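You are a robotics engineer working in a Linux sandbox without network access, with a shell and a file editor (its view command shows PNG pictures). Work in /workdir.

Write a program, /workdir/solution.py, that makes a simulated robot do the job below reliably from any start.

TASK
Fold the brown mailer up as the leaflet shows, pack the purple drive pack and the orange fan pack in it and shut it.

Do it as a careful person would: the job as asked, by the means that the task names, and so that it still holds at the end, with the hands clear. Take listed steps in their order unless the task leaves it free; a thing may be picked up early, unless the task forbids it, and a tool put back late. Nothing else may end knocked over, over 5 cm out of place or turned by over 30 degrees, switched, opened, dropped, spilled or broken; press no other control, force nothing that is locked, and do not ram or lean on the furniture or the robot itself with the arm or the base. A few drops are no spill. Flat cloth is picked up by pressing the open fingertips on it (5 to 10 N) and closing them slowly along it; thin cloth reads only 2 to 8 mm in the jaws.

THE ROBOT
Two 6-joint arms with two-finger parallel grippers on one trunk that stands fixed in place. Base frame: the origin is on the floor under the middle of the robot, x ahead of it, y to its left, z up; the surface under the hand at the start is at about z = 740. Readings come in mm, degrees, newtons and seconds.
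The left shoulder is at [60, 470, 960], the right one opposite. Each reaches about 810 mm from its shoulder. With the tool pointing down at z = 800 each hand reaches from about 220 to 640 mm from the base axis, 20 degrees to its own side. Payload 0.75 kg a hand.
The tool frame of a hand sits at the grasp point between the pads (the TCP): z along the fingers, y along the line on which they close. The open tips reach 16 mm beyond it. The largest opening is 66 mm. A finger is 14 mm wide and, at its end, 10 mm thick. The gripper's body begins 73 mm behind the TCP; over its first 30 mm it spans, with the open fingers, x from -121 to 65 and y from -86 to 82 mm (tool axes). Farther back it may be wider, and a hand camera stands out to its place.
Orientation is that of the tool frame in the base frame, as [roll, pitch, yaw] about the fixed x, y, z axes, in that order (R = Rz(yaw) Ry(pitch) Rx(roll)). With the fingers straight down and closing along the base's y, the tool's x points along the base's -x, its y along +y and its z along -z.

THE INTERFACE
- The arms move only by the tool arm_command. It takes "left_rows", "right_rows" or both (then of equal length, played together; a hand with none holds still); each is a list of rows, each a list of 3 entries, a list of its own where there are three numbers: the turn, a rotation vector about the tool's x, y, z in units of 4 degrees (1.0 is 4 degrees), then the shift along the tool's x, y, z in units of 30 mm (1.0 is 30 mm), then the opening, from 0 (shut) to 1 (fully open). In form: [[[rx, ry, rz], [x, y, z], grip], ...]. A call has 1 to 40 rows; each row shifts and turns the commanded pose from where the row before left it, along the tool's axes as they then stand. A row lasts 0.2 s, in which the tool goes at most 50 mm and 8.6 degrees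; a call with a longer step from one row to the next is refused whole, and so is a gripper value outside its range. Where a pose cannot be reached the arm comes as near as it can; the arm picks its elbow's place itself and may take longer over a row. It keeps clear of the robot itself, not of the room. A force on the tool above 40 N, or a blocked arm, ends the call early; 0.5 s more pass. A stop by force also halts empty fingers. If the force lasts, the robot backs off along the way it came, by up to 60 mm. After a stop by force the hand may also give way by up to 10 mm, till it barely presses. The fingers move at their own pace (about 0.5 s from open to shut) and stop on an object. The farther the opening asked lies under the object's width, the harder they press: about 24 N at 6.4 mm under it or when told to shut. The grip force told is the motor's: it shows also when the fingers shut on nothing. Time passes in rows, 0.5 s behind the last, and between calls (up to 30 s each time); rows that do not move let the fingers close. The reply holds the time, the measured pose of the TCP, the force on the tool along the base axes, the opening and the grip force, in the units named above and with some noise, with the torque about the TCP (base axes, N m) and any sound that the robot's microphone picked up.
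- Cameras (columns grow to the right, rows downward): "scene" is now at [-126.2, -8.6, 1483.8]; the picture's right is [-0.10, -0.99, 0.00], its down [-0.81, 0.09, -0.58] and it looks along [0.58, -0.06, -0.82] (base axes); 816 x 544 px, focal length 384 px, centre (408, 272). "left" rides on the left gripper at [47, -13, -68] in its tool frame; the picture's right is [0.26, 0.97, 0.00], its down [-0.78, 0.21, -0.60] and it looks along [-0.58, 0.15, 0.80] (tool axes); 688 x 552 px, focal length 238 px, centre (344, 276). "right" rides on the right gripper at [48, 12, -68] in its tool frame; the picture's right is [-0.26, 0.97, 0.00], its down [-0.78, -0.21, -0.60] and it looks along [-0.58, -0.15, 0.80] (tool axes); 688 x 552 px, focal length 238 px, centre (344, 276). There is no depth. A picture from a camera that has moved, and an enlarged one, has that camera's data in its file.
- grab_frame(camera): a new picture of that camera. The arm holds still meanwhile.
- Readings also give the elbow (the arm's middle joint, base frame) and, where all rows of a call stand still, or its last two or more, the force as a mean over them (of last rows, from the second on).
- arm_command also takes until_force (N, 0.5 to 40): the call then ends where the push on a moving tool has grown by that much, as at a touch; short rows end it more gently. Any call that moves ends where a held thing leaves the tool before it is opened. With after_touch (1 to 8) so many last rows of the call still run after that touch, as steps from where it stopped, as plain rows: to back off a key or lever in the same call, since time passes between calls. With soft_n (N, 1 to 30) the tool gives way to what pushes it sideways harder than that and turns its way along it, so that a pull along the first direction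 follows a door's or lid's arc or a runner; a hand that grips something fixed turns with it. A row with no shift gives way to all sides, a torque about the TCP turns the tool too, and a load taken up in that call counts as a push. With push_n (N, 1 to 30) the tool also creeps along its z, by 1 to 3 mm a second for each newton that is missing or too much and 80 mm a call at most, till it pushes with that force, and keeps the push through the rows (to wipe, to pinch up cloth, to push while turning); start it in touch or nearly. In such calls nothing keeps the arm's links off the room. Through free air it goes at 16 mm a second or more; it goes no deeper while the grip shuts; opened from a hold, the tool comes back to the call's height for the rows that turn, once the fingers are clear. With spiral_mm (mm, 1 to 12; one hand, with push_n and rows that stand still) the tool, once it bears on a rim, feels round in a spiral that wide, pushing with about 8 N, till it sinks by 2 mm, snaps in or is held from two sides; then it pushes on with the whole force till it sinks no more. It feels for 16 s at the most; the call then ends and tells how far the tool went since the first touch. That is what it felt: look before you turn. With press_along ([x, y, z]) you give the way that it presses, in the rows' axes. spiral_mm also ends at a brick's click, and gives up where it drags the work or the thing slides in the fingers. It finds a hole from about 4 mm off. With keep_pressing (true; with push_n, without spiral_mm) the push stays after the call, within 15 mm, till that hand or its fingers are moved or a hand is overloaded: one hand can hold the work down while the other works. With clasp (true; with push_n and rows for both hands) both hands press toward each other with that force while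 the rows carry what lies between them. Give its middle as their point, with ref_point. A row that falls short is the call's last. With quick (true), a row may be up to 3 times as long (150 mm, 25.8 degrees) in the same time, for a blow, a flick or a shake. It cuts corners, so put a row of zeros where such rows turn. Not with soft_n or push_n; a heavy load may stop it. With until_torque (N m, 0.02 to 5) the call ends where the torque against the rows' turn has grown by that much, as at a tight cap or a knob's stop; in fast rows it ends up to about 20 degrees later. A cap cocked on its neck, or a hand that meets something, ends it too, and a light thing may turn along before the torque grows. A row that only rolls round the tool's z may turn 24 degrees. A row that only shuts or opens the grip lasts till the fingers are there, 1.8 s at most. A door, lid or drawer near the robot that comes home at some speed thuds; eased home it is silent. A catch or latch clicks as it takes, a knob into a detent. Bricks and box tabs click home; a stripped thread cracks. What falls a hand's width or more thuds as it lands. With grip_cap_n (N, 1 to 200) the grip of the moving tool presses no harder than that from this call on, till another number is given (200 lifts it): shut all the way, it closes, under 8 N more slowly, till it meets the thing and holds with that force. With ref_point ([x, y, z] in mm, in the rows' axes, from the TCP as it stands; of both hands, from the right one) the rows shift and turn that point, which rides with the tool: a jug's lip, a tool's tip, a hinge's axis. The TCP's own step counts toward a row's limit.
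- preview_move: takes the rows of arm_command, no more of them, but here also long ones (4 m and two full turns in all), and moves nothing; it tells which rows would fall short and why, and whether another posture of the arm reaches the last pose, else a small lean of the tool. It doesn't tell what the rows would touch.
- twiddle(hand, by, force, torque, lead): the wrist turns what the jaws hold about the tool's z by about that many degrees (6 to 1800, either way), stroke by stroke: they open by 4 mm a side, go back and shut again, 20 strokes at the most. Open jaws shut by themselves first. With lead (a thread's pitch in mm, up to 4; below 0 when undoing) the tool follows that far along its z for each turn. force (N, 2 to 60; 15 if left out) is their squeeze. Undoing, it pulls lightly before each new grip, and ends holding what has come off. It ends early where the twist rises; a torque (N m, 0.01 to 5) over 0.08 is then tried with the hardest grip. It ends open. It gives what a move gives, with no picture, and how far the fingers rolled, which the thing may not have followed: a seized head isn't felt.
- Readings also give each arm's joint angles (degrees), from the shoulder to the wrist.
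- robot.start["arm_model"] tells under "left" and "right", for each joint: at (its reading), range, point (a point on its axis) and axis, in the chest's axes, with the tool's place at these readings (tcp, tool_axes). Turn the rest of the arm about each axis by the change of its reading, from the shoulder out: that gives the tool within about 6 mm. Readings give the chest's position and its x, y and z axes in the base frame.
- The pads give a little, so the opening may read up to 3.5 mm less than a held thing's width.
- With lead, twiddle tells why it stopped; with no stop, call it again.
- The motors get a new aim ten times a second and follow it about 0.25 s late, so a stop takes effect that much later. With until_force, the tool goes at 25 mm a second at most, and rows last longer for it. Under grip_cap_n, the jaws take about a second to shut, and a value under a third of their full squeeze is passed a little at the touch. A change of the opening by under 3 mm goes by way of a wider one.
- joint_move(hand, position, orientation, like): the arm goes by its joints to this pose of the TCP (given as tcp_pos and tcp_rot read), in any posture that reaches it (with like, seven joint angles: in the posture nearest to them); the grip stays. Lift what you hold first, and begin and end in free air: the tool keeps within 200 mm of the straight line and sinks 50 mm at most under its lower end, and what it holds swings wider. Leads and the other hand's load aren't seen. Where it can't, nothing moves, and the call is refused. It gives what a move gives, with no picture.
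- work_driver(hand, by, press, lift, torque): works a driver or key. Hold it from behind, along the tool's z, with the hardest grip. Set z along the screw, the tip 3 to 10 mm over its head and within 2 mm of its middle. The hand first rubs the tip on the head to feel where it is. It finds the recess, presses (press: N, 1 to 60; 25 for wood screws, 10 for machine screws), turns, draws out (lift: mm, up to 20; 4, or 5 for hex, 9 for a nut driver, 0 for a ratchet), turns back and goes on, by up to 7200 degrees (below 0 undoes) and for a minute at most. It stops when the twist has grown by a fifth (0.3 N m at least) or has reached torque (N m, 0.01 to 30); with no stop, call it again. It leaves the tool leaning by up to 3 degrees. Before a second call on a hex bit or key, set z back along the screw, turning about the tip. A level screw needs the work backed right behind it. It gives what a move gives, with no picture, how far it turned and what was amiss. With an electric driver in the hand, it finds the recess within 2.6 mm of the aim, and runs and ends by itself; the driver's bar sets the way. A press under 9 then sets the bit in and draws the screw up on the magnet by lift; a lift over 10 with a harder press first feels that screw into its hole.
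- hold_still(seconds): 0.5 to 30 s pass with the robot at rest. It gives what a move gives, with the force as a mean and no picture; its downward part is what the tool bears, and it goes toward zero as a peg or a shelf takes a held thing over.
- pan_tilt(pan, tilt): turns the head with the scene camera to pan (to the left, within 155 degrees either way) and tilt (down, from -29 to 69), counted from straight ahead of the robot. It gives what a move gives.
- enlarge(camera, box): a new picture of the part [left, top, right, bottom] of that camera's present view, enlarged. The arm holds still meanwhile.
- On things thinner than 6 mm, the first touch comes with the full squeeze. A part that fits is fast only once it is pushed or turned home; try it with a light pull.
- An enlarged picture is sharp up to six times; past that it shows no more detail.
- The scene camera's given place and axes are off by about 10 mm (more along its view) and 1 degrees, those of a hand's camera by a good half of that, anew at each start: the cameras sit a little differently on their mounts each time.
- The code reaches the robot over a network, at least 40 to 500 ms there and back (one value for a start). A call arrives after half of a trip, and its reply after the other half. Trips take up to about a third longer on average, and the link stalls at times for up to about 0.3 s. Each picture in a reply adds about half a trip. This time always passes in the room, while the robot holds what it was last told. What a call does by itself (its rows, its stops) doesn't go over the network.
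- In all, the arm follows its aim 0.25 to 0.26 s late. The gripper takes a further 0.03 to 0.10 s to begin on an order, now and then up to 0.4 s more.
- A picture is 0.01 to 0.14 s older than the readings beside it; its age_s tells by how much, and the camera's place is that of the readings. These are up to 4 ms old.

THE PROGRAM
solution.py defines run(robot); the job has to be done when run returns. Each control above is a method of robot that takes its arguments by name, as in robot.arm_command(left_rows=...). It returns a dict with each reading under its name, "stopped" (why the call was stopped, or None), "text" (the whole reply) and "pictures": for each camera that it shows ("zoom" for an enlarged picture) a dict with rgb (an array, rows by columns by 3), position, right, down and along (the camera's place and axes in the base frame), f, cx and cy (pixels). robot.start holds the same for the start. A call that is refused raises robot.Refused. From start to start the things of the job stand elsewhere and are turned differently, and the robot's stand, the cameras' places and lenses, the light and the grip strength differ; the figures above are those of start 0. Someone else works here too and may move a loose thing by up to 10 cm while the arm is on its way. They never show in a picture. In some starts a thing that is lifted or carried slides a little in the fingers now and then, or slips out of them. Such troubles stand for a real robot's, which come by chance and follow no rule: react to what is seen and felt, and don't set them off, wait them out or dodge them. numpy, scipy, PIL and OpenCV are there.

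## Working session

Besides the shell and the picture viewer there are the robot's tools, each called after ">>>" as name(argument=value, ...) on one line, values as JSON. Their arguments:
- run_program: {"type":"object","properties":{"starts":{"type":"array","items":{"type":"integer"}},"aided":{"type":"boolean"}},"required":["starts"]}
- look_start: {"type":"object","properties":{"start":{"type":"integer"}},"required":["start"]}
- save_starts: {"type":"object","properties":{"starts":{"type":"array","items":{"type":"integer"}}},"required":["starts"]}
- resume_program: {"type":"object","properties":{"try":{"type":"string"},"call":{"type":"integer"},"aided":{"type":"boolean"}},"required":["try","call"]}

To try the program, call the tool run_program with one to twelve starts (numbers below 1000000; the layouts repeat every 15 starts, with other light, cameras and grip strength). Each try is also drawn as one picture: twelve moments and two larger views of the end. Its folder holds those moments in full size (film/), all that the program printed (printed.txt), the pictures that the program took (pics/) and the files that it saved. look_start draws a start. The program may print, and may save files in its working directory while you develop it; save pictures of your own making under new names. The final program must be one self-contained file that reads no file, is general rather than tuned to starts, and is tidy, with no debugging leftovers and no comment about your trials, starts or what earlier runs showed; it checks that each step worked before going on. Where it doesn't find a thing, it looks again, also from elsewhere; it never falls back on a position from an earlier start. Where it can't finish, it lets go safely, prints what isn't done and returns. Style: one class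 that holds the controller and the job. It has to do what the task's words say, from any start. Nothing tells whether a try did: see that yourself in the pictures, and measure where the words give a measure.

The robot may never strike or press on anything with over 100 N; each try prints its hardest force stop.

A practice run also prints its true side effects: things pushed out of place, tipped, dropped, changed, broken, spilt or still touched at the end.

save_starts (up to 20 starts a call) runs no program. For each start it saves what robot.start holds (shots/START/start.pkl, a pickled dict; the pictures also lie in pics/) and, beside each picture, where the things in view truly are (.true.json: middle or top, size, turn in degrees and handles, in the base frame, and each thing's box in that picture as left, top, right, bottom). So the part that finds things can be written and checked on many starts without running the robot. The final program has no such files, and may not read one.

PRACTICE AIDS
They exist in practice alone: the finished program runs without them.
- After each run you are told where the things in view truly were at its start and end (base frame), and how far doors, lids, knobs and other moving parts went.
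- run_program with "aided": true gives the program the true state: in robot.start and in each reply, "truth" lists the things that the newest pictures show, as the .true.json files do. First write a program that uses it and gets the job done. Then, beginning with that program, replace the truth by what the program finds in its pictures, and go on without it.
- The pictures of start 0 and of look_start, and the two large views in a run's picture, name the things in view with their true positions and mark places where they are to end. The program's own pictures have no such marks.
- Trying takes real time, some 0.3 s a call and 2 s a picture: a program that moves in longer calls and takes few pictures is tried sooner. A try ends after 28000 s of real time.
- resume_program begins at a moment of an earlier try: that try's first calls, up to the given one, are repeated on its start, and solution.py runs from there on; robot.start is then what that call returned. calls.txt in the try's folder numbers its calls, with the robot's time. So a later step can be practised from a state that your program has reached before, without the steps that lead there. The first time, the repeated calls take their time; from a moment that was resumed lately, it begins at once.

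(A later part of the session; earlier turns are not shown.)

```bash
cd /workdir; cat src/g_job.py src/g_plan.py src/h_fold.py
```

```text
    # ---------------------------------------------------------------- getting ready

    def calibrate(self, hand):
        """Learns the errors of an arm and its camera by looking at the blank from several sides."""
        s, (origin, axes) = SIDE[hand], self.frame()
        fixed, matched = False, 0
        for place, azimuth, tilt, roll in (((10, 80, 110), -30, 10, 0), ((50, 80, 90), -90, 30, 0), ((20, 70, 90), -60, 20, 120),
                                           ((90, 80, 80), -20, 35, 0), ((0, 140, 70), -60, 0, 0)):
            place = (vec(*place) * (1, s, 1) + (0, origin[1] * -0.3, 0)) @ axes
            self.travel(hand, place, axes.T @ down(s * azimuth, tilt, s * roll), JAWS, over=70)
            view = self.view_of_mailer(hand)
            fixed = fixed or self.fit_fingertips(view)
            matched += self.fit(view, 0.55)
        self.park(hand)
        return fixed and matched >= 3

    def survey(self):
        """Finds the blank, calibrates both arms on it while it lies still, and maps the bench."""
        for hand in HANDS:
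            self.park(hand)
            self.settle(hand)
        self.find_mailer()
        for hand in HANDS:
            for _ in range(4):
                before = self.x.copy(), self.P.copy()
                try:
                    matched = self.calibrate(hand)
                except Failed:
                    matched = False
                    self.let_go()
                found, seen = self.support(self.view_of_mailer('scene'), self.x).sum(1)
                if matched and found > 0.7 * seen:
                    break
                self.x, self.P = before
                self.find_mailer()
            else:
                raise Failed(f'the {hand} camera could not be matched to the mailer')
        for name in PACKS:
            self.packs[name] = self.find_pack(name)
        self.map_bench()

    def map_bench(self):
        """Marks, seen from above, what stands on the table besides the mailer and its packs, and finds the table's edge."""
        view = self.picture('scene', vec(420, 0, TABLE), 360)
        rgb = np.log(cv2.GaussianBlur(np.float32(view['rgb']), (0, 0), 0.6) + 8)
        light = self.top_view(view, cv2.erode(rgb.mean(2), np.ones((3, 3))), BENCH_X, BENCH_Y, 0)
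        hues = np.diff(self.top_view(view, cv2.blur(rgb, (3, 3)), BENCH_X, BENCH_Y, 0), axis=2)
        mailer = self.mark_out([self.flat_outline(name, self.x[POSE]) for name in self.names], 7)
        middle = (np.abs(BENCH_X - 430) < 130) & (np.abs(BENCH_Y) < 330)[:, None] & ~mailer
        hues -= np.median(hues[middle], 0)
        level = np.median(light[middle])
        local = cv2.medianBlur(np.uint8(np.clip(128 + 80 * (light - level), 0, 255)), 15) / 80 - 1.6 + level
        coloured = (np.abs(hues) > 0.13).any(2) & ~(mailer & (hues.sum(2) < 0.05))
        things = coloured | (light < level - 1.0) & ~mailer | (light < local - 0.22) & ~mailer
        clear = cv2.erode(np.uint8(~things & ~mailer & (light > level - 0.45)), np.ones((3, 7))) > 0
        self.edge = np.percentile(BENCH_X[clear[np.abs(BENCH_Y) < 330].argmax(1)], 25) - 9
        things &= BENCH_X > self.edge + 12
        for name, place in self.packs.items():
            things &= ~self.mark_out([self.pack_outline(name, place)], 20)
        _, parts, stats, _ = cv2.connectedComponentsWithStats(np.uint8(things))
        self.things = things & (stats[parts, 2:4].max(2) > 8)
        self.beyond = (cv2.morphologyEx(np.uint8(~clear & ~mailer), cv2.MORPH_OPEN, np.ones((25, 25))) > 0) | (BENCH_X < self.edge)

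    def flat_outline(self, name, pose):
        return np.array(self.panels[name][2]) @ turn(Z, pose[2])[:2, :2].T + pose[:2]

    @staticmethod
    def pack_outline(name, place):
        return vec((1, 1), (1, -1), (-1, -1), (-1, 1)) * PACKS[name][:2] / 2 @ turn(Z, place[2])[:2, :2].T + place[:2]

    @staticmethod
    def mark_out(outlines, margin=0):
        """A mask of the bench with these outlines filled."""
        mask = np.zeros((len(BENCH_Y), len(BENCH_X)), np.uint8)
        for outline in outlines:
            cv2.fillPoly(mask, [np.int32(np.rint((outline - (BENCH_X[0], BENCH_Y[0])) / CELL))], 1)
        return CELL * cv2.distanceTransform(1 - mask, cv2.DIST_L2, 3) <= margin

    @staticmethod
    def gaps_to(mask):
        """A function that tells how far points (x, y) lie from a mask of the bench; negative inside it."""
        mask = cv2.morphologyEx(np.uint8(mask), cv2.MORPH_CLOSE, np.ones((7, 7)))
        gaps = CELL * np.clip(cv2.distanceTransform(1 - mask, cv2.DIST_L2, 3) - cv2.distanceTransform(mask, cv2.DIST_L2, 3), -300, 300)

        def gap(points):
            cells = np.clip(np.rint((points - (BENCH_X[0], BENCH_Y[0])) / CELL).astype(int), 0, (len(BENCH_X) - 1, len(BENCH_Y) - 1))
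            return gaps[cells[..., 1], cells[..., 0]]
        return gap

    def footprint(self, poses, fingers=False):
        """Points (x, y) of what lies flat of the mailer in each pose, and of where the fingers meet the table round it."""
        lying = ~self.carries[np.r_[False, np.abs(self.x[FOLDS]) > 60]].any(0)
        points = self.skin[1][lying[self.skin[0]], :2][::2]
        if fingers:
            reaches = [(u, s * v) for s in (1, -1) for u in (-15, 0, 15) for v in (222, 232, 240)]
            reaches += [(u, s * v) for s in (1, -1) for u in (145, 165) for v in (145, 158)] * bool(lying[self.names.index('lid')])
            points = np.vstack([points, reaches])
        poses = np.array(poses, float)[..., None, :]
        c, s = cos(poses[..., 2]), sin(poses[..., 2])
        return poses[..., :2] + np.stack([c * points[:, 0] - s * points[:, 1], s * points[:, 0] + c * points[:, 1]], -1)

    @staticmethod
    def workable(pose, leeway=0):
        """Whether both arms reach every fold with the mailer in this pose."""
        x, y, yaw = pose[:3]
        return (334 + 1.5 * abs(yaw) - leeway / 2 < x < 414 + leeway and abs(y - 20) < 84 + leeway
                and abs(yaw) < 7 + leeway / 3 and np.hypot(x - 60, 470 + abs(y)) < 648 + leeway)

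    def plan_drag(self):
        """Poses through which to slide the mailer, from where it lies to where nothing is in the way of the work."""
        to_things, here = self.gaps_to(self.things), self.x[POSE].copy()
        to_packs = self.gaps_to(self.mark_out([self.pack_outline(*pack) for pack in self.packs.items()]))

        def crowding(gap, poses, margin, fingers=False):
            short = np.maximum(margin - gap(self.footprint(poses, fingers)), 0)
            return short.max(-1) + 0.01 * short.sum(-1)

        goals = np.vstack([np.mgrid[342:408:5, -50:91:5, -4:5:4].reshape(3, -1).T, here])
        x, y, yaw = goals.T
        cost = (crowding(to_things, goals, 16, True) + np.minimum(0.3 * crowding(to_packs, goals, 14, True), 2)
                + 0.03 * np.abs(x - 378) + 0.1 * np.maximum(355 - x, 0) + 0.03 * np.abs(y - 10) + 0.3 * np.abs(yaw)
                + 2 * np.maximum(np.hypot(x - 60, 470 + np.abs(y)) - 636, 0)
                + 0.3 * np.maximum(self.edge + 122 - x, 0) * (self.angle('front') < 20))
        cost[-1] += -4 if self.workable(here) else np.inf
        if cost.argmin() == len(goals) - 1:
            return here[None]
        goal = goals[cost.argmin()]
        bends = np.mgrid[-30:31:30, -60:61:20, -1:2].reshape(3, -1).T * (1, 1, (goal[2] - here[2]) / 2)
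        shares = np.linspace(0, 1, 9)[:, None]
        paths = here + shares * (goal - here) + (1 - np.abs(2 * shares - 1)) * bends[:, None]
        return paths[(crowding(to_things, paths, 10).mean(1) + 0.02 * np.abs(bends).sum(1)).argmin()]

    def press_ear(self, hand):
        """Presses a flat ear on the table, with the fingers as upright as the arm's reach allows."""
        s, (origin, axes) = SIDE[hand], self.frame()
        place = min((vec(u, 115 * s, 0) for u in ((72, -72) if self.angle('front') < 10 else (72,))),
                    key=lambda place: abs((origin + axes @ place)[0] - 385))
        x, y = (origin + axes @ place)[:2] - (60, 470 * s)
        azimuth = np.degrees(np.arctan2(y, x))
        self.set_down(hand, place, axes.T @ down(azimuth, np.clip((np.hypot(x, y) - 500) / 6, 0, 22), azimuth), 7)

    def drag(self, path):
        """Slides the mailer through poses: by its lid if that stands, else with a finger of each hand pressed on it."""
        standing = self.angle('back') > 45
        if standing:
            self.hold('left' if self.x[2] > 0 else 'right')
        else:
            for hand in HANDS:
                self.press_ear(hand)
        axes, paths = self.frame()[1], {}
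        spins = [turn(Z, yaw - self.x[2]) for yaw in path[1:, 2]]
        for hand in [self.holder] if standing else HANDS:
            p, R = self.aimed(hand)
            places = [vec(*(pose[:2] - self.x[:2]), 0) @ axes + spin @ p for pose, spin in zip(path[1:], spins)]
            paths[hand] = [(place, spin @ R, None, -Z) if standing else (place, R, None, 4 * step / np.hypot(np.linalg.norm(step), 1) - 7 * Z)
                           for place, spin, step in zip(places, spins, np.diff([p, *places], axis=0))]
        self.move(paths, pace=4)
        self.doubt(POSE, (8, 8, 4), path[-1])
        if standing:
            self.free_holder()
        else:
            self.move({hand: [(None, None, None, -7 * Z)] for hand in HANDS}, least=2)
            for hand in HANDS:
                self.park(hand)

    def swept(self, path):
        """A function that tells how far points lie from the mailer along a path, and from the fingers at its end."""
        return self.gaps_to(self.mark_out(np.vstack([*self.footprint(path), self.footprint(path[-1], True)])[:, None], 5))

    @staticmethod
    def covered(name, places):
        """Points (x, y) all over a pack in each of these places."""
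        grid = np.mgrid[-1:1:7j, -1:1:5j].reshape(2, -1).T * PACKS[name][:2] / 2
        return np.array([place[:2] + grid @ turn(Z, place[2])[:2, :2].T for place in places])

    def hindered(self):
        """Whether the mailer has left the arms' reach, or the head camera shows a pack in the way of the work."""
        view, to_mailer = self.view_of_mailer('scene'), self.swept(self.x[None, POSE])
        places = {name: self.spot(view, name) for name in PACKS}
        return not self.workable(self.x, 12) or any(
            to_mailer(self.covered(name, [place])).min() < -3 for name, place in places.items() if place is not None)

    def clear_way(self, name, path):
        """Sets a pack aside if it lies on the mailer, in its way or where the fingers will need room."""
        to_mailer, here = self.swept(path), self.packs[name]
        if to_mailer(self.covered(name, [here])).min() > 1:
            return
        others = [self.pack_outline(*pack) for pack in self.packs.items() if pack[0] != name]
        to_things, side = self.gaps_to(self.things | self.beyond | self.mark_out(others)), np.sign(here[1])
        places = np.mgrid[280:601:10, 120:451:10, -40:41:20].reshape(3, -1).T * (1, side, 1) + (0, 0, here[2])
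        points = self.covered(name, places)
        cost = (np.maximum(28 - to_things(points), 0).max(1) + np.maximum(22 - to_mailer(points), 0).max(1)
                + 0.03 * np.linalg.norm(places - here, axis=1) + 0.3 * np.maximum(np.hypot(places[:, 0] - 60, 470 - side * places[:, 1]) - 530, 0))
        hand = self.pick(name)
        self.put_down(hand, places[cost.argmin()])
        self.park(hand)
        self.packs[name] = self.find_pack(name)

    def lay_out(self):
        """Makes room, and brings the mailer to where it can be worked on."""
        for _ in range(5):
            self.packs = {name: self.find_pack(name) for name in PACKS}
            try:
                path = self.plan_drag()
                for name in PACKS:
                    self.clear_way(name, path)
                if len(path) == 1:
                    return
                self.drag(path)
            except Failed:
                self.let_go()
                self.put_back()
            self.gauge()
        if not self.workable(self.x):
            raise Failed('the mailer could not be slid to where both arms reach it')

    # ---------------------------------------------------------------- folding

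    def set_down(self, hand, place, R, force, grip=0, surface=2, over=120):
        """Puts the fingertips on the card or the table and leaves them pressing there."""
        p = vec(*place[:2], surface + 7 * abs(R[2, 0]) + (grip / 2 + 10) * abs(R[2, 1]))
        self.travel(hand, p + 25 * Z, R, grip, over)
        self.look(hand)
        self.go(hand, (p + 10 * Z, R), (p + 1.5 * Z,), pace=5)
        self.go(hand, (p, None, None, -force * Z), least=3)

    @staticmethod
    def behind(hinge, out, upright):
        """A function that gives the pose with a finger's leading corner at an angle and a distance from a hinge."""
        def pose(angle, distance, lean, push=0.0, press=0.0):
            swing = turn(np.cross(Z, out), lean)
            corner = vec(*hinge, 0) + distance * (out * cos(angle) + Z * sin(angle))
            return corner + swing @ (10 * out + 7 * abs(upright[2, 0]) * Z), swing @ upright, None, -push * out - press * Z
        return pose

    def pry(self, hand, pose, radius, start, tilt):
        """Raises a flat panel by pressing the back of a finger on its edge and following that edge up and inward.

        The hand leans outward by start at first and by tilt at the end.
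        """
        def at(angle, *rest):
            p, *others = pose(angle, *rest)
            return p + level * Z, *others

        self.set_down(hand, *pose(0, radius + 6, start)[:2], 8, surface=0, over=90)
        level, push = self.lag(hand)[2], 9 + self.effort
        self.go(hand, at(0, radius, start, push + 4, 6), pace=1.5)
        self.go(hand, at(0, radius, start, push, 2), least=2)
        self.go(hand, at(4, radius, start, push, -2), *[at(a, radius, start, push - (push - 6) * a / 25) for a in (11, 18, 25)],
                at(35, radius, 0.6 * start, 4.5), at(45, radius - 1, 0, 3), at(56, radius - 5, tilt, 1.5), pace=4)

    def raise_front(self, hand):
        """Raises the front wall and over-bends it, while the other hand holds the floor down."""
        s = SIDE[hand]
        pose = self.behind((-48.5, 30 * s), -U, down(-90 * s, 8))
        self.set_down(OTHER[hand], (40, -5 * s), down(90 * s, 42), 15)
        if self.angle('front') < 35:
            self.pry(hand, pose, 55.8, -20, 5)
        else:
            self.travel(hand, *pose(20, 62, -12)[:2], 0, over=90)
            self.go(hand, pose(25, 48, -8), pose(45, 45, 0), pace=5)
        self.go(hand, pose(70, 45, 5), pose(90, 42, 5), pace=4)
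        self.go(hand, *[pose(a, 42, 10) for a in (105, 120, 135, 145, 153)], pace=4)
        self.call('hold_still', seconds=20)
        self.go(hand, *[pose(a, 42, 5) for a in (145, 130, 110, 90, 70)], pace=8)
        self.expect({'front': 86, 'left front ear': -12, 'right front ear': -12}, (8, 5, 5), (3, 1, 1))
        self.park(hand, 90)
        self.park(OTHER[hand])

    def on_wing(self, hand, back, lid, wing=0, grip=0, press=0, v=110):
        """The pose in which a hand pinches its wing, or the lid through it, from the side."""
        s = SIDE[hand]
        R, t = self.panel(hand + ' wing', {'back': back, 'lid': lid, hand + ' wing': wing})
        return R @ vec(158, v * s, 1) + t, R @ down(-90 * s, 90, -90 * s), grip, -press * Z

    def lift_lid(self, hand):
        """Pries up a wing of the flat lid, pinches it, and swings the lid and the back wall upright by it."""
        s, other = SIDE[hand], OTHER[hand]
        self.set_down(other, (155, -50 * s), down(55 * s, 44), 15)
        self.expect({'back': 0, 'lid': 0}, 1, 1)
        pose = self.behind((155, 87.5 * s), s * V, down(0, 20))
        self.pry(hand, pose, 46.9, -12, 10)
        self.go(hand, pose(45, 44, 10), (vec(158, 150 * s, 30),), pace=6)
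        self.expect({hand + ' wing': 28})
        R = self.on_wing(hand, 0, 0, 45)[1]
        self.go(hand, (vec(158, 140 * s, 32), R, 36))
        self.go(hand, (vec(158, 114 * s, 21), R, 24), self.on_wing(hand, 0, 0, 45, 18), pace=5)
        self.pinch(hand)
        self.expect({hand + ' wing': 45})
        self.set_down(other, (-5, -30 * s), across(other, 20, 12), 15)
        self.go(hand, *[self.on_wing(hand, a, 0, 45 - a / 2) for a in range(10, 91, 10)], pace=8)
        self.expect({'back': 90, 'lid': 0, hand + ' wing': 0})
        self.pinch(hand)
        self.go(hand, self.on_wing(hand, 90, 0, 0, 0, 7), least=2)
        self.park(other)

    def take_lid(self, hand, v):
        """Pinches the standing lid from the side, so far from its middle."""
        self.travel(hand, *self.on_wing(hand, self.angle('back'), self.angle('lid'), v=165)[:2], 40, over=130)
        self.look(hand)
        back, lid = self.angle('back'), self.angle('lid')
        self.go(hand, self.on_wing(hand, back, lid, 0, 40, v=150), self.on_wing(hand, back, lid, 0, 30, v=v), pace=12)
        self.pinch(hand)
        self.go(hand, (None, None, None, -4 * Z), least=2)

    def leave_lid(self, hand, v):
        """Lets the lid go while still pressing, so that its spring does not shift the mailer."""
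        self.go(hand, self.on_wing(hand, 85, -17, 0, 0, 6, v), pace=4, least=3)
        self.squeeze(hand, 40)
        self.go(hand, (None, None, None, 0 * Z), self.on_wing(hand, 85, -17, 0, 40, v=165))
        self.expect({'back': 84, 'lid': -17}, 4)

    def raise_back(self, hand):
        """Raises the back wall by the lid's wing, and over-bends it by pressing down on it."""
        if self.angle('back') < 45:
            self.lift_lid(hand)
        else:
            self.take_lid(hand, 110)
        self.go(hand, *[self.on_wing(hand, 90 + a, -0.8 * a, -0.38 * a, 0, 7 - a / 12) for a in range(10, 61, 10)], pace=5)
        self.call('hold_still', seconds=20)
        self.go(hand, self.on_wing(hand, 135, -36, -14), self.on_wing(hand, 115, -28, -7, 0, 2), self.on_wing(hand, 100, -22, 0, 0, 5), pace=8)
        self.leave_lid(hand, 110)
        self.expect({hand + ' wing': 0})
        self.doubt(POSE, (4, 4, 2))

    def hold(self, hand):
        """Has a hand press the mailer down: by the standing lid, or, once its wing is folded, by a side wall's rim."""
        s = SIDE[hand]
        rim = vec(0, 97 * s, 56.5)
        if self.holder == hand and (self.grip[hand] == 0 or (np.abs(self.tip(hand) - rim) < (12, 6, 7)).all()):
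            return
        self.free_holder()
        if self.angle(hand + ' wing') < 45:
            self.take_lid(hand, 68)
            self.go(hand, self.on_wing(hand, 90, -22, 0, 0, 10, v=68), pace=4, least=2)
            self.expect({'back': 88, 'lid': -20}, 3, 1)
            self.doubt(POSE, (3, 3, 1))
        else:
            self.travel(hand, rim + vec(0, 30 * s, 35), down(-90 * s, 36, 180), 60, over=110)
            self.look(hand)
            self.go(hand, (rim + 12 * Z,), (rim + 2 * Z,), pace=6)
            self.go(hand, (rim, None, None, -15 * Z - 4.5 * s * V), least=5)
        self.holder = hand

    def free_holder(self):
        hand, self.holder = self.holder, None
        if hand:
            if self.grip[hand] == 0:
                self.leave_lid(hand, 68)
            self.park(hand)

    def fold_ear(self, hand, wall):
        """Sweeps an ear round with a leaning finger, low down so that its wall is not bent."""
        s, out, name = SIDE[hand], (-1 if wall == 'front' else 1), f'{hand} {wall} ear'
        reach = 139 + 3 * out + 10 * (30 < self.angle(name) < 75)

        def pose(angle, radius=33, height=17 + out):
            p = vec(out * (48.5 - radius * sin(angle)), s * (93.5 + radius * cos(angle)), height)
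            if wall == 'back':
                return p, down(s * np.interp(angle, (30, 120), (-90, -68)), 42), 0
            opening = np.interp(angle, (15, 70, 100, 140), (0, 42, 42, 26))
            return p - U * (opening / 2 + min(opening, 5)), down(-90 * s, 42), opening

        self.hold(OTHER[hand])
        if wall == 'back':
            self.travel(hand, vec(75, 161 * s, 58), down(-90 * s, 42), 0, over=100)
            self.look(hand)
            self.go(hand, pose(-40, 42), pace=10)
        else:
            self.travel(hand, vec(-90, 140 * s, 70), down(-90 * s, 12), 0, over=100)
            self.look(hand)
            self.go(hand, (vec(-90, 127 * s, 28),), (vec(-71, 126 * s, 24), down(-90 * s, 22)), pace=7)
        self.go(hand, *[pose(a) for a in np.linspace(-20, reach, 11)], pace=5)
        self.call('hold_still', seconds=10)
        self.go(hand, *[pose(a) for a in np.linspace(reach, 50, 6)], pose(45, 45, 28), pose(30, 70, 60), pace=8)
        self.expect({name: 85}, 10)

    def astride(self, hand, v, z, lean, opening):
        """The pose over a side wall in which the inner fingertip's pad is at v and z."""
        s = SIDE[hand]
        near = max(s * self.x[1], 0)
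        twist = max(lean - 8, 0) * (1 + near / 150) + max(v - 125, 0) * (0.13 + near / 3000)
        return (vec(0, s * (v + opening / 2 * cos(lean)), z - opening / 2 * sin(lean)),
                turn(Z, s * twist) @ across(hand, lean, 5), opening)

    def steps(self, hand, *steps, pace=5):
        for step in steps:
            self.go(hand, self.astride(hand, *step), pace=pace)
            if np.linalg.norm(self.lag(hand)) > 12:
                raise Failed(f'the {hand} fingers are caught on the side wall')

    def raise_side(self, hand, walls):
        """Raises a side wall, and presses its narrow top down flat so that the lower of its two creases is folded."""
        s, angles = SIDE[hand], None
        if self.angle(walls[0]) < 18:
            self.pry(hand, self.behind((0, 156.4 * s), s * V, down(0, 8, 180)), 55.9, -15, 5)
            self.steps(hand, (170, 62, 10, 0), (145, 79, 15, 0), (115, 88, 20, 0), (100, 88, 20, 0))
            self.steps(hand, (140, 95, 20, 0), (210, 85, 20, 0), pace=12)
            self.expect(dict(zip(walls, (27, 7, 32))), 6)
            angles = dict(zip(walls, ((0, 27), (0, 7), (0, 16, 32))))
        else:
            self.travel(hand, *self.astride(hand, 210, 85, 20, 0))
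        self.look(hand, angles)
        if self.angle(walls[0]) < 12:
            raise Failed(f'the {hand} side wall did not come up')
        self.steps(hand, (210, 18, 20, 0), pace=12)
        self.steps(hand, (178, 19, 20, 0), (150, 32, 20, 0), (128, 43, 20, 0), (112, 48, 15, 0), (110, 60, 8, 0), (106, 71, 4, 0))
        self.steps(hand, (99, 71, 2, 0), pace=2)
        self.call('hold_still', seconds=8)
        self.steps(hand, (96, 66, 0, 0), (95, 62, 0, 0), pace=2)
        self.press_top(hand, 10)
        self.expect(dict(zip(walls, (52, 56, 35))), 15)

    def press_top(self, hand, seconds):
        s = SIDE[hand]
        self.go(hand, self.astride(hand, 95, 61, 0, 0) + (-10 * Z - 2 * s * V,), pace=2, least=4)
        self.go(hand, self.astride(hand, 92, 58, 0, 0) + (-20 * Z - 7 * s * V,), pace=2, least=6)
        self.go(hand, self.astride(hand, 92, 58, -5, 0) + (-20 * Z - 2 * s * V,), pace=2, least=3)
        self.call('hold_still', seconds=seconds)
        self.go(hand, (None, None, None, 0 * Z), least=3)
        self.steps(hand, (90, 67, 0, 0))

    def roll_side(self, hand):
        """The inner finger rolls the side wall over the ears, while the outer finger backs it."""
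        self.steps(hand, (95, 69, 5, 66), (94, 60, 28, 66), (81, 59, 27, 52), (62, 57, 19, 46), (66, 42, 12, 33), (76, 31, 5, 22))
        self.steps(hand, (72, 22, 2, 28), (74, 18, 0, 26), (84, 18, 0, 20), pace=3)

    def seat_tab(self, hand):
        """Pinches the two walls together, and draws the inner one down with a light grip till its tab clicks home."""
        self.squeeze(hand, 0)
        self.squeeze(hand, 3.5)
        self.go(hand, (self.aimed(hand)[0] - 6 * Z, None, None, -15 * Z), pace=1.5)
        if not self.clicks:
            self.go(hand, (None, None, None, -23 * Z), least=5)
        self.go(hand, (None, None, None, -3 * Z), least=2)
        self.squeeze(hand, 22)
        self.go(hand, (None, None, None, 0 * Z), self.astride(hand, 83, 100, 0, 22), pace=8)

    def fold_side(self, hand, walls):
        """Stands a side wall up, rolls its inner half over the ears and latches it in the floor."""
        if self.angle(walls[0]) < 84 or not self.clicks:
            self.clicks = 0
            self.hold(OTHER[hand])
            self.raise_side(hand, walls)
        if not self.clicks:
            self.roll_side(hand)
            self.seat_tab(hand)
            self.expect(dict.fromkeys(walls, 80), (15, 8, 15))
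        if not self.clicks:
            self.steps(hand, (95, 90, 0, 0), (95, 64, 0, 0))
            self.press_top(hand, 1)
        if not self.clicks:
            raise Failed(f'the {hand} tab did not click home')
        self.expect(dict.fromkeys(walls + [hand + ' front ear', hand + ' back ear'], 90), 0.5, 0)
```

```bash
cd /workdir; cat src/h_pack.py src/i_shut.py src/j_work.py src/z_run.py; cat runs/056_start44/log.txt | cut -c1-200 | tail -n +151 | head -60
```

```text
    # ---------------------------------------------------------------- packing

    def in_box(self, place):
        """A pack's corners in the mailer's frame."""
        origin, axes = self.frame()
        return (place - origin[:2]) @ axes[:2, :2]

    def grasp(self, hand, name, place):
        """The pose that takes a pack across its width, as upright as the arm's reach and the things round it allow."""
        size, (origin, axes), to_things = PACKS[name], self.frame(), self.gaps_to(self.things)
        p = (vec(*place[:2], TABLE + 5) - origin) @ axes
        boxed = self.angle('back') > 45 and abs(p[0]) < 50 and abs(p[1]) < 95
        options = []
        for yaw in place[2] + np.arange(0, 360, 90 if size[0] == size[1] else 180):
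            fingers = place[:2] + np.outer((-1, 1), turn(Z, yaw)[:2, 1]) * (size[1] / 2 + 12)
            crowding = 60 * abs(sin(yaw - self.x[2])) if boxed else 2 * max(14 - to_things(fingers).min(), 0)
            for pitch in range(-24, 25, 4):
                for roll in range(-6, 7, 3):
                    R = turn(V, -8 * boxed) @ turn(Z, yaw - self.x[2]) @ turn(U, roll) @ down(0, pitch)
                    q = self.solve(hand, p, R)
                    if q is not None and min((q - LOW).min(), (HIGH - q).min()) > 3 and q[2] > 20:
                        options.append((crowding + abs(pitch) + 3 * abs(roll) + abs(q[5]) / 60 + abs(q[5] - self.aim[hand][5]) / 60, R))
        if not options:
            raise Failed(f'the {name} pack is out of reach')
        R = min(options, key=lambda option: option[0])[1]
        p[2] = 3 + 2 * boxed + 7 * abs(R[2, 0]) + (size[1] / 2 + 10) * abs(R[2, 1])
        return p, R, boxed

    def pick(self, name):
        """Takes a pack up, after a last look at it from close by; returns the hand that has it."""
        size, place = PACKS[name], self.packs[name]
        hand = 'left' if place[1] > 0 else 'right'
        for _ in range(3):
            p, R, boxed = self.grasp(hand, name, place)
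            self.travel(hand, p - (95 if boxed else 55) * R[:, 2], R, min(size[1] + (8 if boxed else 20), JAWS), over=110)
            before, place = place, self.spot(self.picture(hand), name)
            if place is None:
                raise Failed(f'the {name} pack was not where it had been')
            self.packs[name] = place
            if np.linalg.norm(place[:2] - before[:2]) < 12:
                break
        p, R, _ = self.grasp(hand, name, place)
        self.go(hand, (p - 30 * R[:, 2], R), (p,), pace=8)
        self.squeeze(hand, 0, 4)
        rise = 1 + size[2] / 2 - p[2]
        self.held[hand], self.seat = name, vec(rise * R[2, 0], TIP + rise * R[2, 2], -np.degrees(np.arcsin(R[2, 0])))
        self.check_hold(hand)
        self.go(hand, (p - 30 * R[:, 2],), (p - 90 * R[:, 2],), pace=8)
        self.check_hold(hand)
        return hand

    def check_hold(self, hand):
        name = self.held[hand]
        if not -5 < self.reading[hand + '_gripper_width'] - PACKS[name][1] < 3:
            self.held[hand] = None
            raise Failed(f'the {name} pack is not in the fingers')

    def see_hold(self, hand):
        """Measures how the pack sits in the fingers: its shifts along the tool's x and z, and its pitch."""
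        name, view = self.held[hand], self.picture(hand)
        p, R = self.forward(hand, view['joints'] + self.error(hand))[:2]
        for hull in view['blobs'][name][:1]:
            misfit, seat = self.fit_outline(view, hull, PACKS[name], lambda k: (p + R @ vec(k[0], 0, k[1]), R @ turn(V, k[2])), [self.seat])
            if misfit < 2:
                self.seat = seat

    def setting(self, hand, middle, yaws, tilt=0):
        """The pose that sets the held pack's middle there, at whichever turn and lean suit the arm."""
        poses = []
        for yaw in yaws:
            for lean in (0, 4, 8):
                R = turn(U, -SIDE[hand] * lean) @ turn(V, -tilt) @ down(yaw, 0) @ turn(V, -self.seat[2])
                p = middle - R @ vec(self.seat[0], 0, self.seat[1] - TIP)
                p[2] = max(p[2], 4 + 7 * abs(R[2, 0]) + 33 * abs(R[2, 1]))
                q = self.solve(hand, p, R)
                if q is not None:
                    poses.append((3 * lean - min((q - LOW).min(), (HIGH - q).min(), 20) + abs(q[5]) / 30, p, R))
        if not poses:
            raise Failed(f'the {hand} hand cannot set the pack down')
        return min(poses, key=lambda pose: pose[0])[1:]

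    def release(self, hand, p, R, opening):
        self.go(hand, (p - 45 * R[:, 2], R), (p + 8 * Z,), pace=10)
        self.go(hand, (p, None, None, -2 * Z), pace=3)
        self.squeeze(hand, PACKS[self.held[hand]][1] + opening)
        self.held[hand] = None
        self.go(hand, (p - 45 * R[:, 2], None, None, 0 * Z), (p - 100 * R[:, 2],), pace=10)

    def put_down(self, hand, place):
        """Sets the held pack on the table."""
        origin, axes = self.frame()
        middle = (vec(*place[:2], TABLE + PACKS[self.held[hand]][2] / 2) - origin) @ axes
        p, R = self.setting(hand, middle, place[2] - self.x[2] + vec(0, 180))
        self.travel(hand, p - 60 * R[:, 2], R, over=100)
        self.release(hand, p, R, 12)

    def put_back(self):
        for hand in HANDS:
            if self.held[hand]:
                with suppress(Failed):
                    self.put_down(hand, self.packs[self.held[hand]])
                    self.park(hand)

    def stow(self, hand):
        """Sets the held pack on the mailer's floor, with the hand tilted away from the lid.

        The fingers fit between the front and back walls only round the narrow pack. The other is set down lengthwise.
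        """
        name = self.held[hand]
        narrow = PACKS[name][1] < 45
        middle = vec(5, STOWED[name] if narrow else -26, 2 + PACKS[name][2] / 2 + PACKS[name][1] / 2 * sin(8))
        p, R = self.setting(hand, middle, (90, -90) if narrow else (180,), 8)
        self.travel(hand, p - 105 * R[:, 2], R, over=115)
        self.look(hand)
        self.check_hold(hand)
        if narrow:
            self.see_hold(hand)
        self.release(hand, *self.setting(hand, middle, [90 * np.sign(-R[1, 0]) if narrow else 180], 8), 6)

    def shove(self, hand, name):
        """Slides a pack along the floor to its place at the right wall, with both fingertips against its side."""
        u, v = self.in_box(self.pack_outline(name, self.packs[name])).T
        R = turn(U, -8 * SIDE[hand]) @ turn(V, -15) @ down(-90 * SIDE[hand], 0)
        start = vec(np.clip(u.mean(), -4, 8), v.max() + 18, 12)
        self.travel(hand, start - 70 * R[:, 2], R, 0, over=115)
        self.look(hand)
        self.go(hand, (start - 20 * R[:, 2], R), (start,), pace=10)
        self.go(hand, (vec(start[0], STOWED[name] + PACKS[name][1] / 2 + 7, 12),), pace=3)
        self.go(hand, (start,), (start - 100 * R[:, 2],), pace=12)

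    def stowed(self, name):
        """Whether a pack lies on the floor, clear of where the wings, the tuck and the other pack come down."""
        u, v = self.in_box(self.pack_outline(name, self.packs[name])).T
        return u.min() > -44 and u.max() < 51 and np.abs(v).max() < 84.5 and abs(v.mean() - STOWED[name]) < 4.5

    def pack(self, name):
        for _ in range(7):
            try:
                hand = next((hand for hand in HANDS if self.held[hand]), None)
                if hand is None:
                    self.packs[name] = self.find_pack(name)
                    if self.stowed(name):
                        return
                u, v = self.in_box(self.packs[name][:2])
                if hand is None and name == 'orange' and -16 < u < 25 and -70 < v < 25:
                    hand = self.hands()[0]
                    self.shove(hand, name)
                else:
                    hand = hand or self.pick(name)
                    self.stow(hand)
                self.park(hand)
            except Failed:
                self.let_go()
            self.gauge()
        raise Failed(f'the {name} pack does not lie in its place in the mailer')

    # ---------------------------------------------------------------- shutting

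    def crease_tuck(self, hand):
        """Pinches the tuck from the side and bends it as far as it must go to enter, so that it keeps a spring."""
        s = SIDE[hand]

        def pose(tuck, grip=0, v=63):
            R, t = self.panel('tuck', {'tuck': tuck})
            return R @ vec(238, v * s, 1) + t, R @ down(-90 * s, 90, 90 * s), grip

        self.hold(OTHER[hand])
        self.travel(hand, *pose(self.angle('tuck'), v=150)[:2], 36, over=150)
        self.look(hand)
        tuck = self.angle('tuck')
        self.go(hand, pose(tuck, 36, 110), pose(tuck, 30), pace=12)
        self.pinch(hand)
        self.go(hand, *[pose(a) for a in np.linspace(tuck, 120, 11)], pace=6)
        self.call('hold_still', seconds=10)
        self.go(hand, *[pose(a) for a in np.linspace(120, 68, 5)], pace=6)
        self.squeeze(hand, 30)
        self.go(hand, pose(68, 30, 150))
        self.expect({'tuck': 68}, 5, 1)

    def fold_wing(self, hand):
        """One finger sweeps the wing round while the other gets behind the lid; then they crimp it between them."""
        s, gap = SIDE[hand], 18 if 60 < self.angle(hand + ' wing') < 84 else 22

        def pose(v, depth, opening):
            R, t = self.panel('lid', {})
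            return R @ vec(160, v * s, 1 + depth - opening / 2) + t, R @ down(-90 * s, 90, -90 * s), opening

        self.hold(OTHER[hand])
        self.travel(hand, *pose(165, -28, 0), over=130)
        self.look(hand)
        self.go(hand, pose(165, -28, 0), pose(124, -28, 0), pace=12)
        self.go(hand, pose(124, -10, 0), pose(121, 6, 10), pose(114, 18, 26), pose(103, 27, 38), pose(90, 30, 42),
                pose(74, 29, 42), pose(58, 27, 38), pose(42, 27, 36), pose(42, gap - 1, gap), pace=5)
        self.call('hold_still', seconds=10)
        self.go(hand, pose(42, 58, JAWS), pace=4)
        self.go(hand, pose(125, 58, JAWS), pace=12)
        self.expect({hand + ' wing': 93})

    def lid_angle(self):
        """How far the lid has come down from upright."""
        return self.angle('back') + self.angle('lid') - 90

    def watch_lid(self, hand):
        """Measures the lid and the tuck from the side, as the head camera sees them edge on."""
        s = SIDE[hand]
        self.travel(hand, (-12, 132 * s, 98), down(-90 * s, 40, 180), 60, over=150)
        if not self.look(hand, {'lid': np.arange(18, 93, 4), 'tuck': np.arange(22, 125, 12)}):
            raise Failed('the lid does not look as it should')

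    def lower_lid(self, hand):
        """Hooks the lid from behind and draws it down till its wings are between the side walls."""
        s, lid = SIDE[hand], self.lid_angle()

        def pose(lid, off=0):
            R, t = self.panel('lid', {'back': 90, 'lid': lid})
            return R @ vec(186, 10 * s, 0) + t + (10 + off) * U, down(-90 * s, 36), 0

        p, R, _ = pose(lid, 28)
        self.travel(hand, p + 30 * Z, R, 0, over=190)
        self.go(hand, (p,), pose(lid + 10, 10), pace=10)
        self.go(hand, *[pose(a) for a in np.linspace(max(lid + 10, 10), 64, 7)], pace=5)
        self.call('hold_still', seconds=10)
        self.go(hand, pose(50), pose(36), pose(20, 20), pace=10)
        self.expect({'back': 90, 'lid': 36}, (2, 5), 2)

    def over_corner(self, hand, lid, tuck, ahead, behind, off=(0, 0)):
        """The pose with one fingertip on the tuck and one on the lid, so far from the crease between them."""
        s, folds = SIDE[hand], {'back': 91, 'lid': lid, 'tuck': tuck}
        a, b = (R @ vec(199.1 + along, -15 * s, -gap) + t for (R, t), along, gap in
                ((self.panel('tuck', folds), ahead, off[0]), (self.panel('lid', folds), -behind, off[1])))
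        tilt = np.degrees(np.arctan2(b[2] - a[2], b[0] - a[0]))
        return (a + b) / 2 + 3 * Z, turn(V, -tilt) @ down(-90 * s, 14), min(np.linalg.norm(a - b), JAWS)

    def tuck_in(self, hand):
        """Bends the tuck between the fingers, leads its edge in behind the front wall and presses the lid home."""
        lid, tuck = self.lid_angle() - 1, self.angle('tuck')
        steps = [(78, 95, 10, 25, (22, 0)), (86, 90, 4, 25, (28, 0)), (92, 90, 4, 25, (28, 0))]
        if lid < 60:
            start = lid, tuck, 36, 10, (8, 12)
            steps[:0] = [(lid + 2, tuck + 4, 36, 12, (0, 8)), (42, 88, 36, 16, (0, 8)), (44, 104, 36, 20, (0, 8)),
                         (47, 119, 36, 24, (0, 4)), (53, 120, 35, 25), (59, 118, 31, 25), (64, 113, 26, 25),
                         (68, 106, 21, 25), (71, 100, 18, 25, (10, 0))]
        else:
            start = lid, 95, 10, 25, (22, 10)
        p, R, opening = self.over_corner(hand, *start)
        self.travel(hand, p + 20 * Z, R, opening, over=160)
        self.go(hand, (p,), pace=8)
        for step in steps:
            self.go(hand, self.over_corner(hand, *step), pace=3)
        self.go(hand, (None, None, None, -5 * Z), least=3)
        self.call('hold_still', seconds=20)
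        self.go(hand, (None, None, None, 0 * Z), (self.aimed(hand)[0] + 50 * Z,), pace=6)
        self.expect({'back': 90, 'lid': 90, 'tuck': 90}, (2, 4, 4), 2)

    # ---------------------------------------------------------------- the job

    def fold(self, goals, step, hand, *arguments):
        """Repeats a step until the head camera shows each of its folds within its range."""
        for self.effort in range(5):
            if self.packs and self.hindered():
                self.free_holder()
                self.lay_out()
            try:
                step(hand, *arguments)
                self.park(hand)
                self.gauge(goals)
                if all(low <= self.angle(name) <= high for name, (low, high) in goals.items()):
                    return
            except Failed:
                self.let_go()
                self.gauge(goals)
        raise Failed(', '.join(f'the {name} fold stands at {self.angle(name):.0f} degrees' for name in goals))

    def hands(self):
        """The hand on whose side the mailer lies, and the other one."""
        return HANDS if self.x[1] > 0 else HANDS[::-1]

    def get_ready(self):
        self.survey()
        self.lay_out()

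    def raise_walls(self):
        self.fold({'front': (74, 105)}, self.raise_front, self.hands()[1])
        self.fold({'back': (72, 105), 'lid': (-45, 10)}, self.raise_back, self.hands()[0])

    def fold_ears(self):
        for hand in HANDS[::-1]:
            for wall in ('back', 'front'):
                self.fold({f'{hand} {wall} ear': (68, 120)}, self.fold_ear, hand, wall)

    def fold_sides(self):
        for hand in HANDS:
            walls = [f'{hand} {name}' for name in ('outer', 'top', 'inner')]
            self.fold(dict(zip(walls, ((84, 96), (40, 96), (40, 115)))), self.fold_side, hand, walls)
            self.expect(dict.fromkeys(walls, 90), 0.5, 0)
        self.free_holder()
        self.gauge()

    def put_packs_in(self):
        for name in PACKS:
            self.pack(name)
        self.packs = {}

    def fold_flaps(self):
        near, far = self.hands()
        self.fold({'tuck': (55, 100)}, self.crease_tuck, far)
        self.fold({far + ' wing': (84, 110)}, self.fold_wing, far)
        self.fold({near + ' wing': (84, 110)}, self.fold_wing, near)

    def shut(self):
        hand = OTHER[self.holder] if self.holder else self.hands()[0]
        for _ in range(7):
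            try:
                if self.lid_angle() > 22:
                    self.watch_lid(hand)
                if self.lid_angle() > 82:
                    self.park(hand)
                    return self.free_holder()
                self.hold(OTHER[hand])
                (self.tuck_in if self.lid_angle() > 22 else self.lower_lid)(hand)
            except Failed:
                self.let_go()
                self.expect({'lid': min(self.angle('lid'), 40), 'tuck': min(self.angle('tuck'), 70)}, 5, 2)
                self.gauge()
        raise Failed('the lid does not stay shut')

    def work(self):
        stages = {'laying out the blank': self.get_ready, 'raising the front and back walls': self.raise_walls,
                  'folding in the ears': self.fold_ears, 'latching the side walls': self.fold_sides,
                  'packing': self.put_packs_in, 'folding the wings and the tuck': self.fold_flaps, 'shutting the lid': self.shut}
        for k, stage in enumerate(stages.values()):
            try:
                stage()
            except Failed as failure:
                self.let_go()
                self.put_back()
                print(f'Not done: {"; ".join(list(stages)[k:])}. Stopped because {failure}.')
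                return
        print('The mailer is folded, packed and shut.')


def run(robot):
    MailerJob(robot).work()
#205 l[155 150   4] e[ 1.2 -0.6  4.8] F[0 2 8] w0.0 | 
#206 l[155 144   9] e[ 0.8 -2.6 -0.2] F[-2 11  2] w0.0 H[1 1 1][-4 -2 20] | 
#207 l[155 144   9] e[ 0.7 -2.7  0.1] F[-3  8  0] w0.0 | 
#208 l[155 121  40] e[2.1 0.1 1. ] F[ 1 -1  0] w0.0 | base[-1  0  1] 1 Lw=57
#209 l[158 150  30] e[-0.4  1.  -2.7] F[-1  1 -1] w0.0 | base[-1  0  1] 1 Lw=27
#210 l[158 140  32] e[ 0.8  0.1 -1. ] F[ 0 -1  0] w35.6 | base[-1  0  1] 1
#211 l[158 103  17] e[3.5 3.2 2.1] F[4 2 4] w17.7 | 
#212 l[158 103  17] e[ 3.3 -0.8  6.2] F[ 4 -1  3] w0.8 | base[-1  0  1] 1 Lw=44
#217 v65 right 0.86/120 pose[341.3   5.1  -3.6] d[-2.5  0.7 -0.1] | base[ 1 -1  1] 1 
#218 r[ -5 -30   8] e[ 0.8 -1.5  0.3] F[ 0 -1  0] w0.2 | 
   !! 219 right hand out of reach, approached as far as the arm can: row 2 (row 2: the arm would meet the robot's body; short by 8.0 mm and 1.0 degrees)
#219 r[ -5 -30   7] e[-0.5 -1.1 -0.9] F[ 0 -4  9] w0.2 | 
#220 l[ 48 110 110] e[7.7 2.2 8.4] F[3 1 8] w0.9 H[-2 0 -2][-3 -5 9] | base[-1  1  1] 2 B=75 lid=16 Lw=-1
#221 l[ 48 110 110] e[7.6 2.2 8.4] F[4 2 7] w0.9 | base[-1  1  1] 2
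#222 l[ 48 110 110] e[8.1 2.3 7.9] F[ 3  2 13] w1.1 | base[-1  1  1] 3 lid=18
#226 l[ -3 108  83] e[16.9  1.8 15.9] F[ 5  1 13] w8.2 | base[-54  21   1] -22 B=72 lid=62
#228 l[ 50 110 108] e[ -2.3   2.3 -12.1] F[ 0 -1 -2] w0.9 | base[-67  12  11] -8 tilt5 B=41 lid=36 Lo=4 Lw=10
#229 l[ 73 110 106] e[ -2.8   1.6 -11.8] F[1 0 0] w0.9 | base[-46   2  13] -3 tilt5 B=39 lid=28 Lo=2 Lw=5
#230 l[ 73 110 106] e[ -3.2   1.5 -12.1] F[ 2 -1 -2] w40.0 | base[-46   2   1] -2 Lw=9
#231 l[ 73 165 106] e[-0.2  0.7 -3.6] F[-1  0 -1] w40.0 | base[-46   2   1] -2
#235 v66 scene 0.39/398 NOFIT pose[341.3   5.1  -3.6] d[0. 0. 0.] | base[-46   2   1] -2 | EST B=84 lid=-17 Lw=0
   scan back 84 -> 110 lid -17 -> -45
#235 v67 scene 0.38/415 NOFIT pose[341.3   5.1  -3.6] d[0. 0. 0.] | base[-46   2   1] -2 | EST B=110 lid=-45 Lw=0
#236 v68 scene 0.67/431 NOFIT pose[341.3   5.1  -3.6] d[0. 0. 0.] | base[-46   2   1] -2 | EST B=110 lid=-45 Lw=0
#237 v69 scene 0.86/409 pose[297.5   9.5  -6.5] d[-1.5  0.5 -0.5] | base[-2  0  1] 0 | EST Lw=2 Rfe=-11
#238 v70 scene 0.88/412 pose[297.    9.9  -6.6] d[-0.5  0.4 -0.1] | base[-1  0  1] 1 | EST Rfe=-6
#239 v71 scene 0.88/416 pose[296.9  10.1  -6.6] d[-0.2  0.2 -0. ] | base[-1  0  1] 1 | EST Rfe=-4
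#240 v72 spot scene orange None 
#240 v73 spot scene purple [486.6 270.4 156.8] err [ 0.6 -4.6] 3.8 box[157.3 285. ] z8.0 tilt0
== lay_out+ call 240 t=729
#242 v74 spot scene orange [ 270.4 -299.2   78.1] err [-1.6  0.8] -0.9 box[  11.  -310.9] z8.0 tilt0
#244 v75 spot scene purple [486.9 272.3 153.8] err [ 0.9 -2.7] 0.8 box[157.3 285. ] z8.0 tilt0
   plan [296.9  10.1  -6.6] [289.4   5.   -3.3] [342.   0.   0.] edge 222.0
#247 v76 left 0.55/63 NOFIT pose[296.9  10.1  -6.6] d[0. 0. 0.] | base[0 0 7] 1 tilt7 | EST Rfe=-4
#248 v77 scene 0.73/382 pose[301.2   9.9  -6.8] d[ 4.3 -0.1 -0.2] | base[-4  0  7] 1 tilt7 | EST F=102 B=28 lid=37 Rfe=-2
#248 v78 left 0.62/56 pose[301.6   9.2  -6.9] d[ 0.4 -0.7 -0. ] | base[-5  0  7] 1 tilt7 | EST F=102 B=28 lid=36 Rfe=-2
#249 l[ 72 115   3] e[ 0.7 -2.3  0.1] F[ 3 -2  0] w0.0 | base[ 4  0 30] 1 tilt37
#250 l[ 72 115   2] e[ 0.4 -1.6  1. ] F[0 0 9] w0.0 | 
#254 v79 right 0.39/62 NOFIT pose[301.6   9.2  -6.9] d[0. 0. 0.] | base[ 4  0 30] 1 tilt37 Rfe=6 | EST F=102 B=28 lid=36 Rfe=-2
#255 v80 scene 0.30/352 NOFIT pose[301.6   9.2  -6.9] d[0. 0. 0.] | base[ 4  0 30] 1 tilt37 | EST F=102 B=28 lid=36 Rfe=-2
#256 v81 scene 0.30/352 NOFIT pose[301.6   9.2  -6.9] d[0. 0. 0.] | base[ 4  0 30] 1 tilt37 | EST F=102 B=28 lid=36 Rfe=-2
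#257 v82 scene 0.45/334 pose[299.6   9.1  -7.2] d[-23.4   6.1   4.8] | base[ 6  1 30] 1 tilt37 | EST F=98 B=-1 lid=63 Rfe=-2
#258 v83 scene 0.38/334 NOFIT pose[299.6   9.1  -7.2] d[0. 0. 0.] | base[ 6  1 30] 1 tilt37 | EST F=98 B=-1 lid=63 Rfe=-2
#260 v84 scene 0.46/342 pose[301.1   6.   -7.2] d[-21.9  -3.    4.8] | base[ 4  4 30] 1 tilt37 | EST F=99 B=-7 lid=64 Rfe=-1
#261 v85 scene 0.38/337 NOFIT pose[301.1   6.   -7.2] d[0. 0. 0.] | base[ 4  4 30] 1 tilt37 | EST F=99 B=-7 lid=64 Rfe=-1
#263 v86 scene 0.46/338 pose[301.4   5.   -7. ] d[-24.6  -4.    5. ] | base[ 4  5 30] 1 tilt37 | EST F=99 B=-9 lid=64 Lfe=-12 Rfe=-0
#264 v87 scene 0.37/338 NOFIT pose[301.4   5.   -7. ] d[0. 0. 0.] | base[ 4  5 30] 1 tilt37 | EST F=99 B=-9 lid=64 Lfe=-12 Rfe=-0
#266 v88 scene 0.45/340 pose[303.2   1.2  -7.4] d[-19.8  -1.8   4.6] | base[ 2  8 30] 1 tilt37 | EST F=99 B=-10 lid=64 Lfe=-11 Rfe=0
#267 v89 scene 0.35/337 NOFIT pose[303.2   1.2  -7.4] d[0. 0. 0.] | base[ 2  8 30] 1 tilt37 | EST F=99 B=-10 lid=64 Lfe=-11 Rfe=0
#269 v90 scene 0.46/337 pose[303.9   1.6  -7.1] d[-25.1  -4.4   4.9] | base[ 1  8 30] 1 tilt37 | EST F=99 B=-10 lid=64 Lfe=-11 Rfe=1
#270 v91 scene 0.37/334 NOFIT pose[303.9   1.6  -7.1] d[0. 0. 0.] | base[ 1  8 30] 1 tilt37 | EST F=99 B=-10 lid=64 Lfe=-11 Rfe=1
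   !! Failed: 270 the mailer was not found
   !! Failed: 270 the mailer does not look as it should
#271 l[ 72 115   2] e[-0.  -1.4  1.2] F[-2  2  2] w0.0 | base[ 4  1 30] 1 tilt37
#272 l[ 72 115  27] e[ 0.9 -1.1  0.5] F[ 2 -2 -1] w0.0 | 
#273 l[ 72 115 107] e[ 0.2 -0.5  0.6] F[0 1 0] w0.0 | 
#274 r[  72 -115   53] e[-0.3 -0.5 -1.8] F[ 0  0 -1] w0.2 | 
#275 r[  72 -115  133] e[-0.9 -1.5 -0.7] F[0 0 0] w0.2 | 
#281 v92 scene 0.46/418 NOFIT pose[301.6   9.2  -6.9] d[0. 0. 0.] | base[ 4  1 30] 1 tilt37 | EST F=102 B=28 lid=36 Rfe=-2
#282 v93 scene 0.46/418 NOFIT pose[301.6   9.2  -6.9] d[0. 0. 0.] | base[ 4  1 30] 1 tilt37 | EST F=102 B=28 lid=36 Rfe=-2
```

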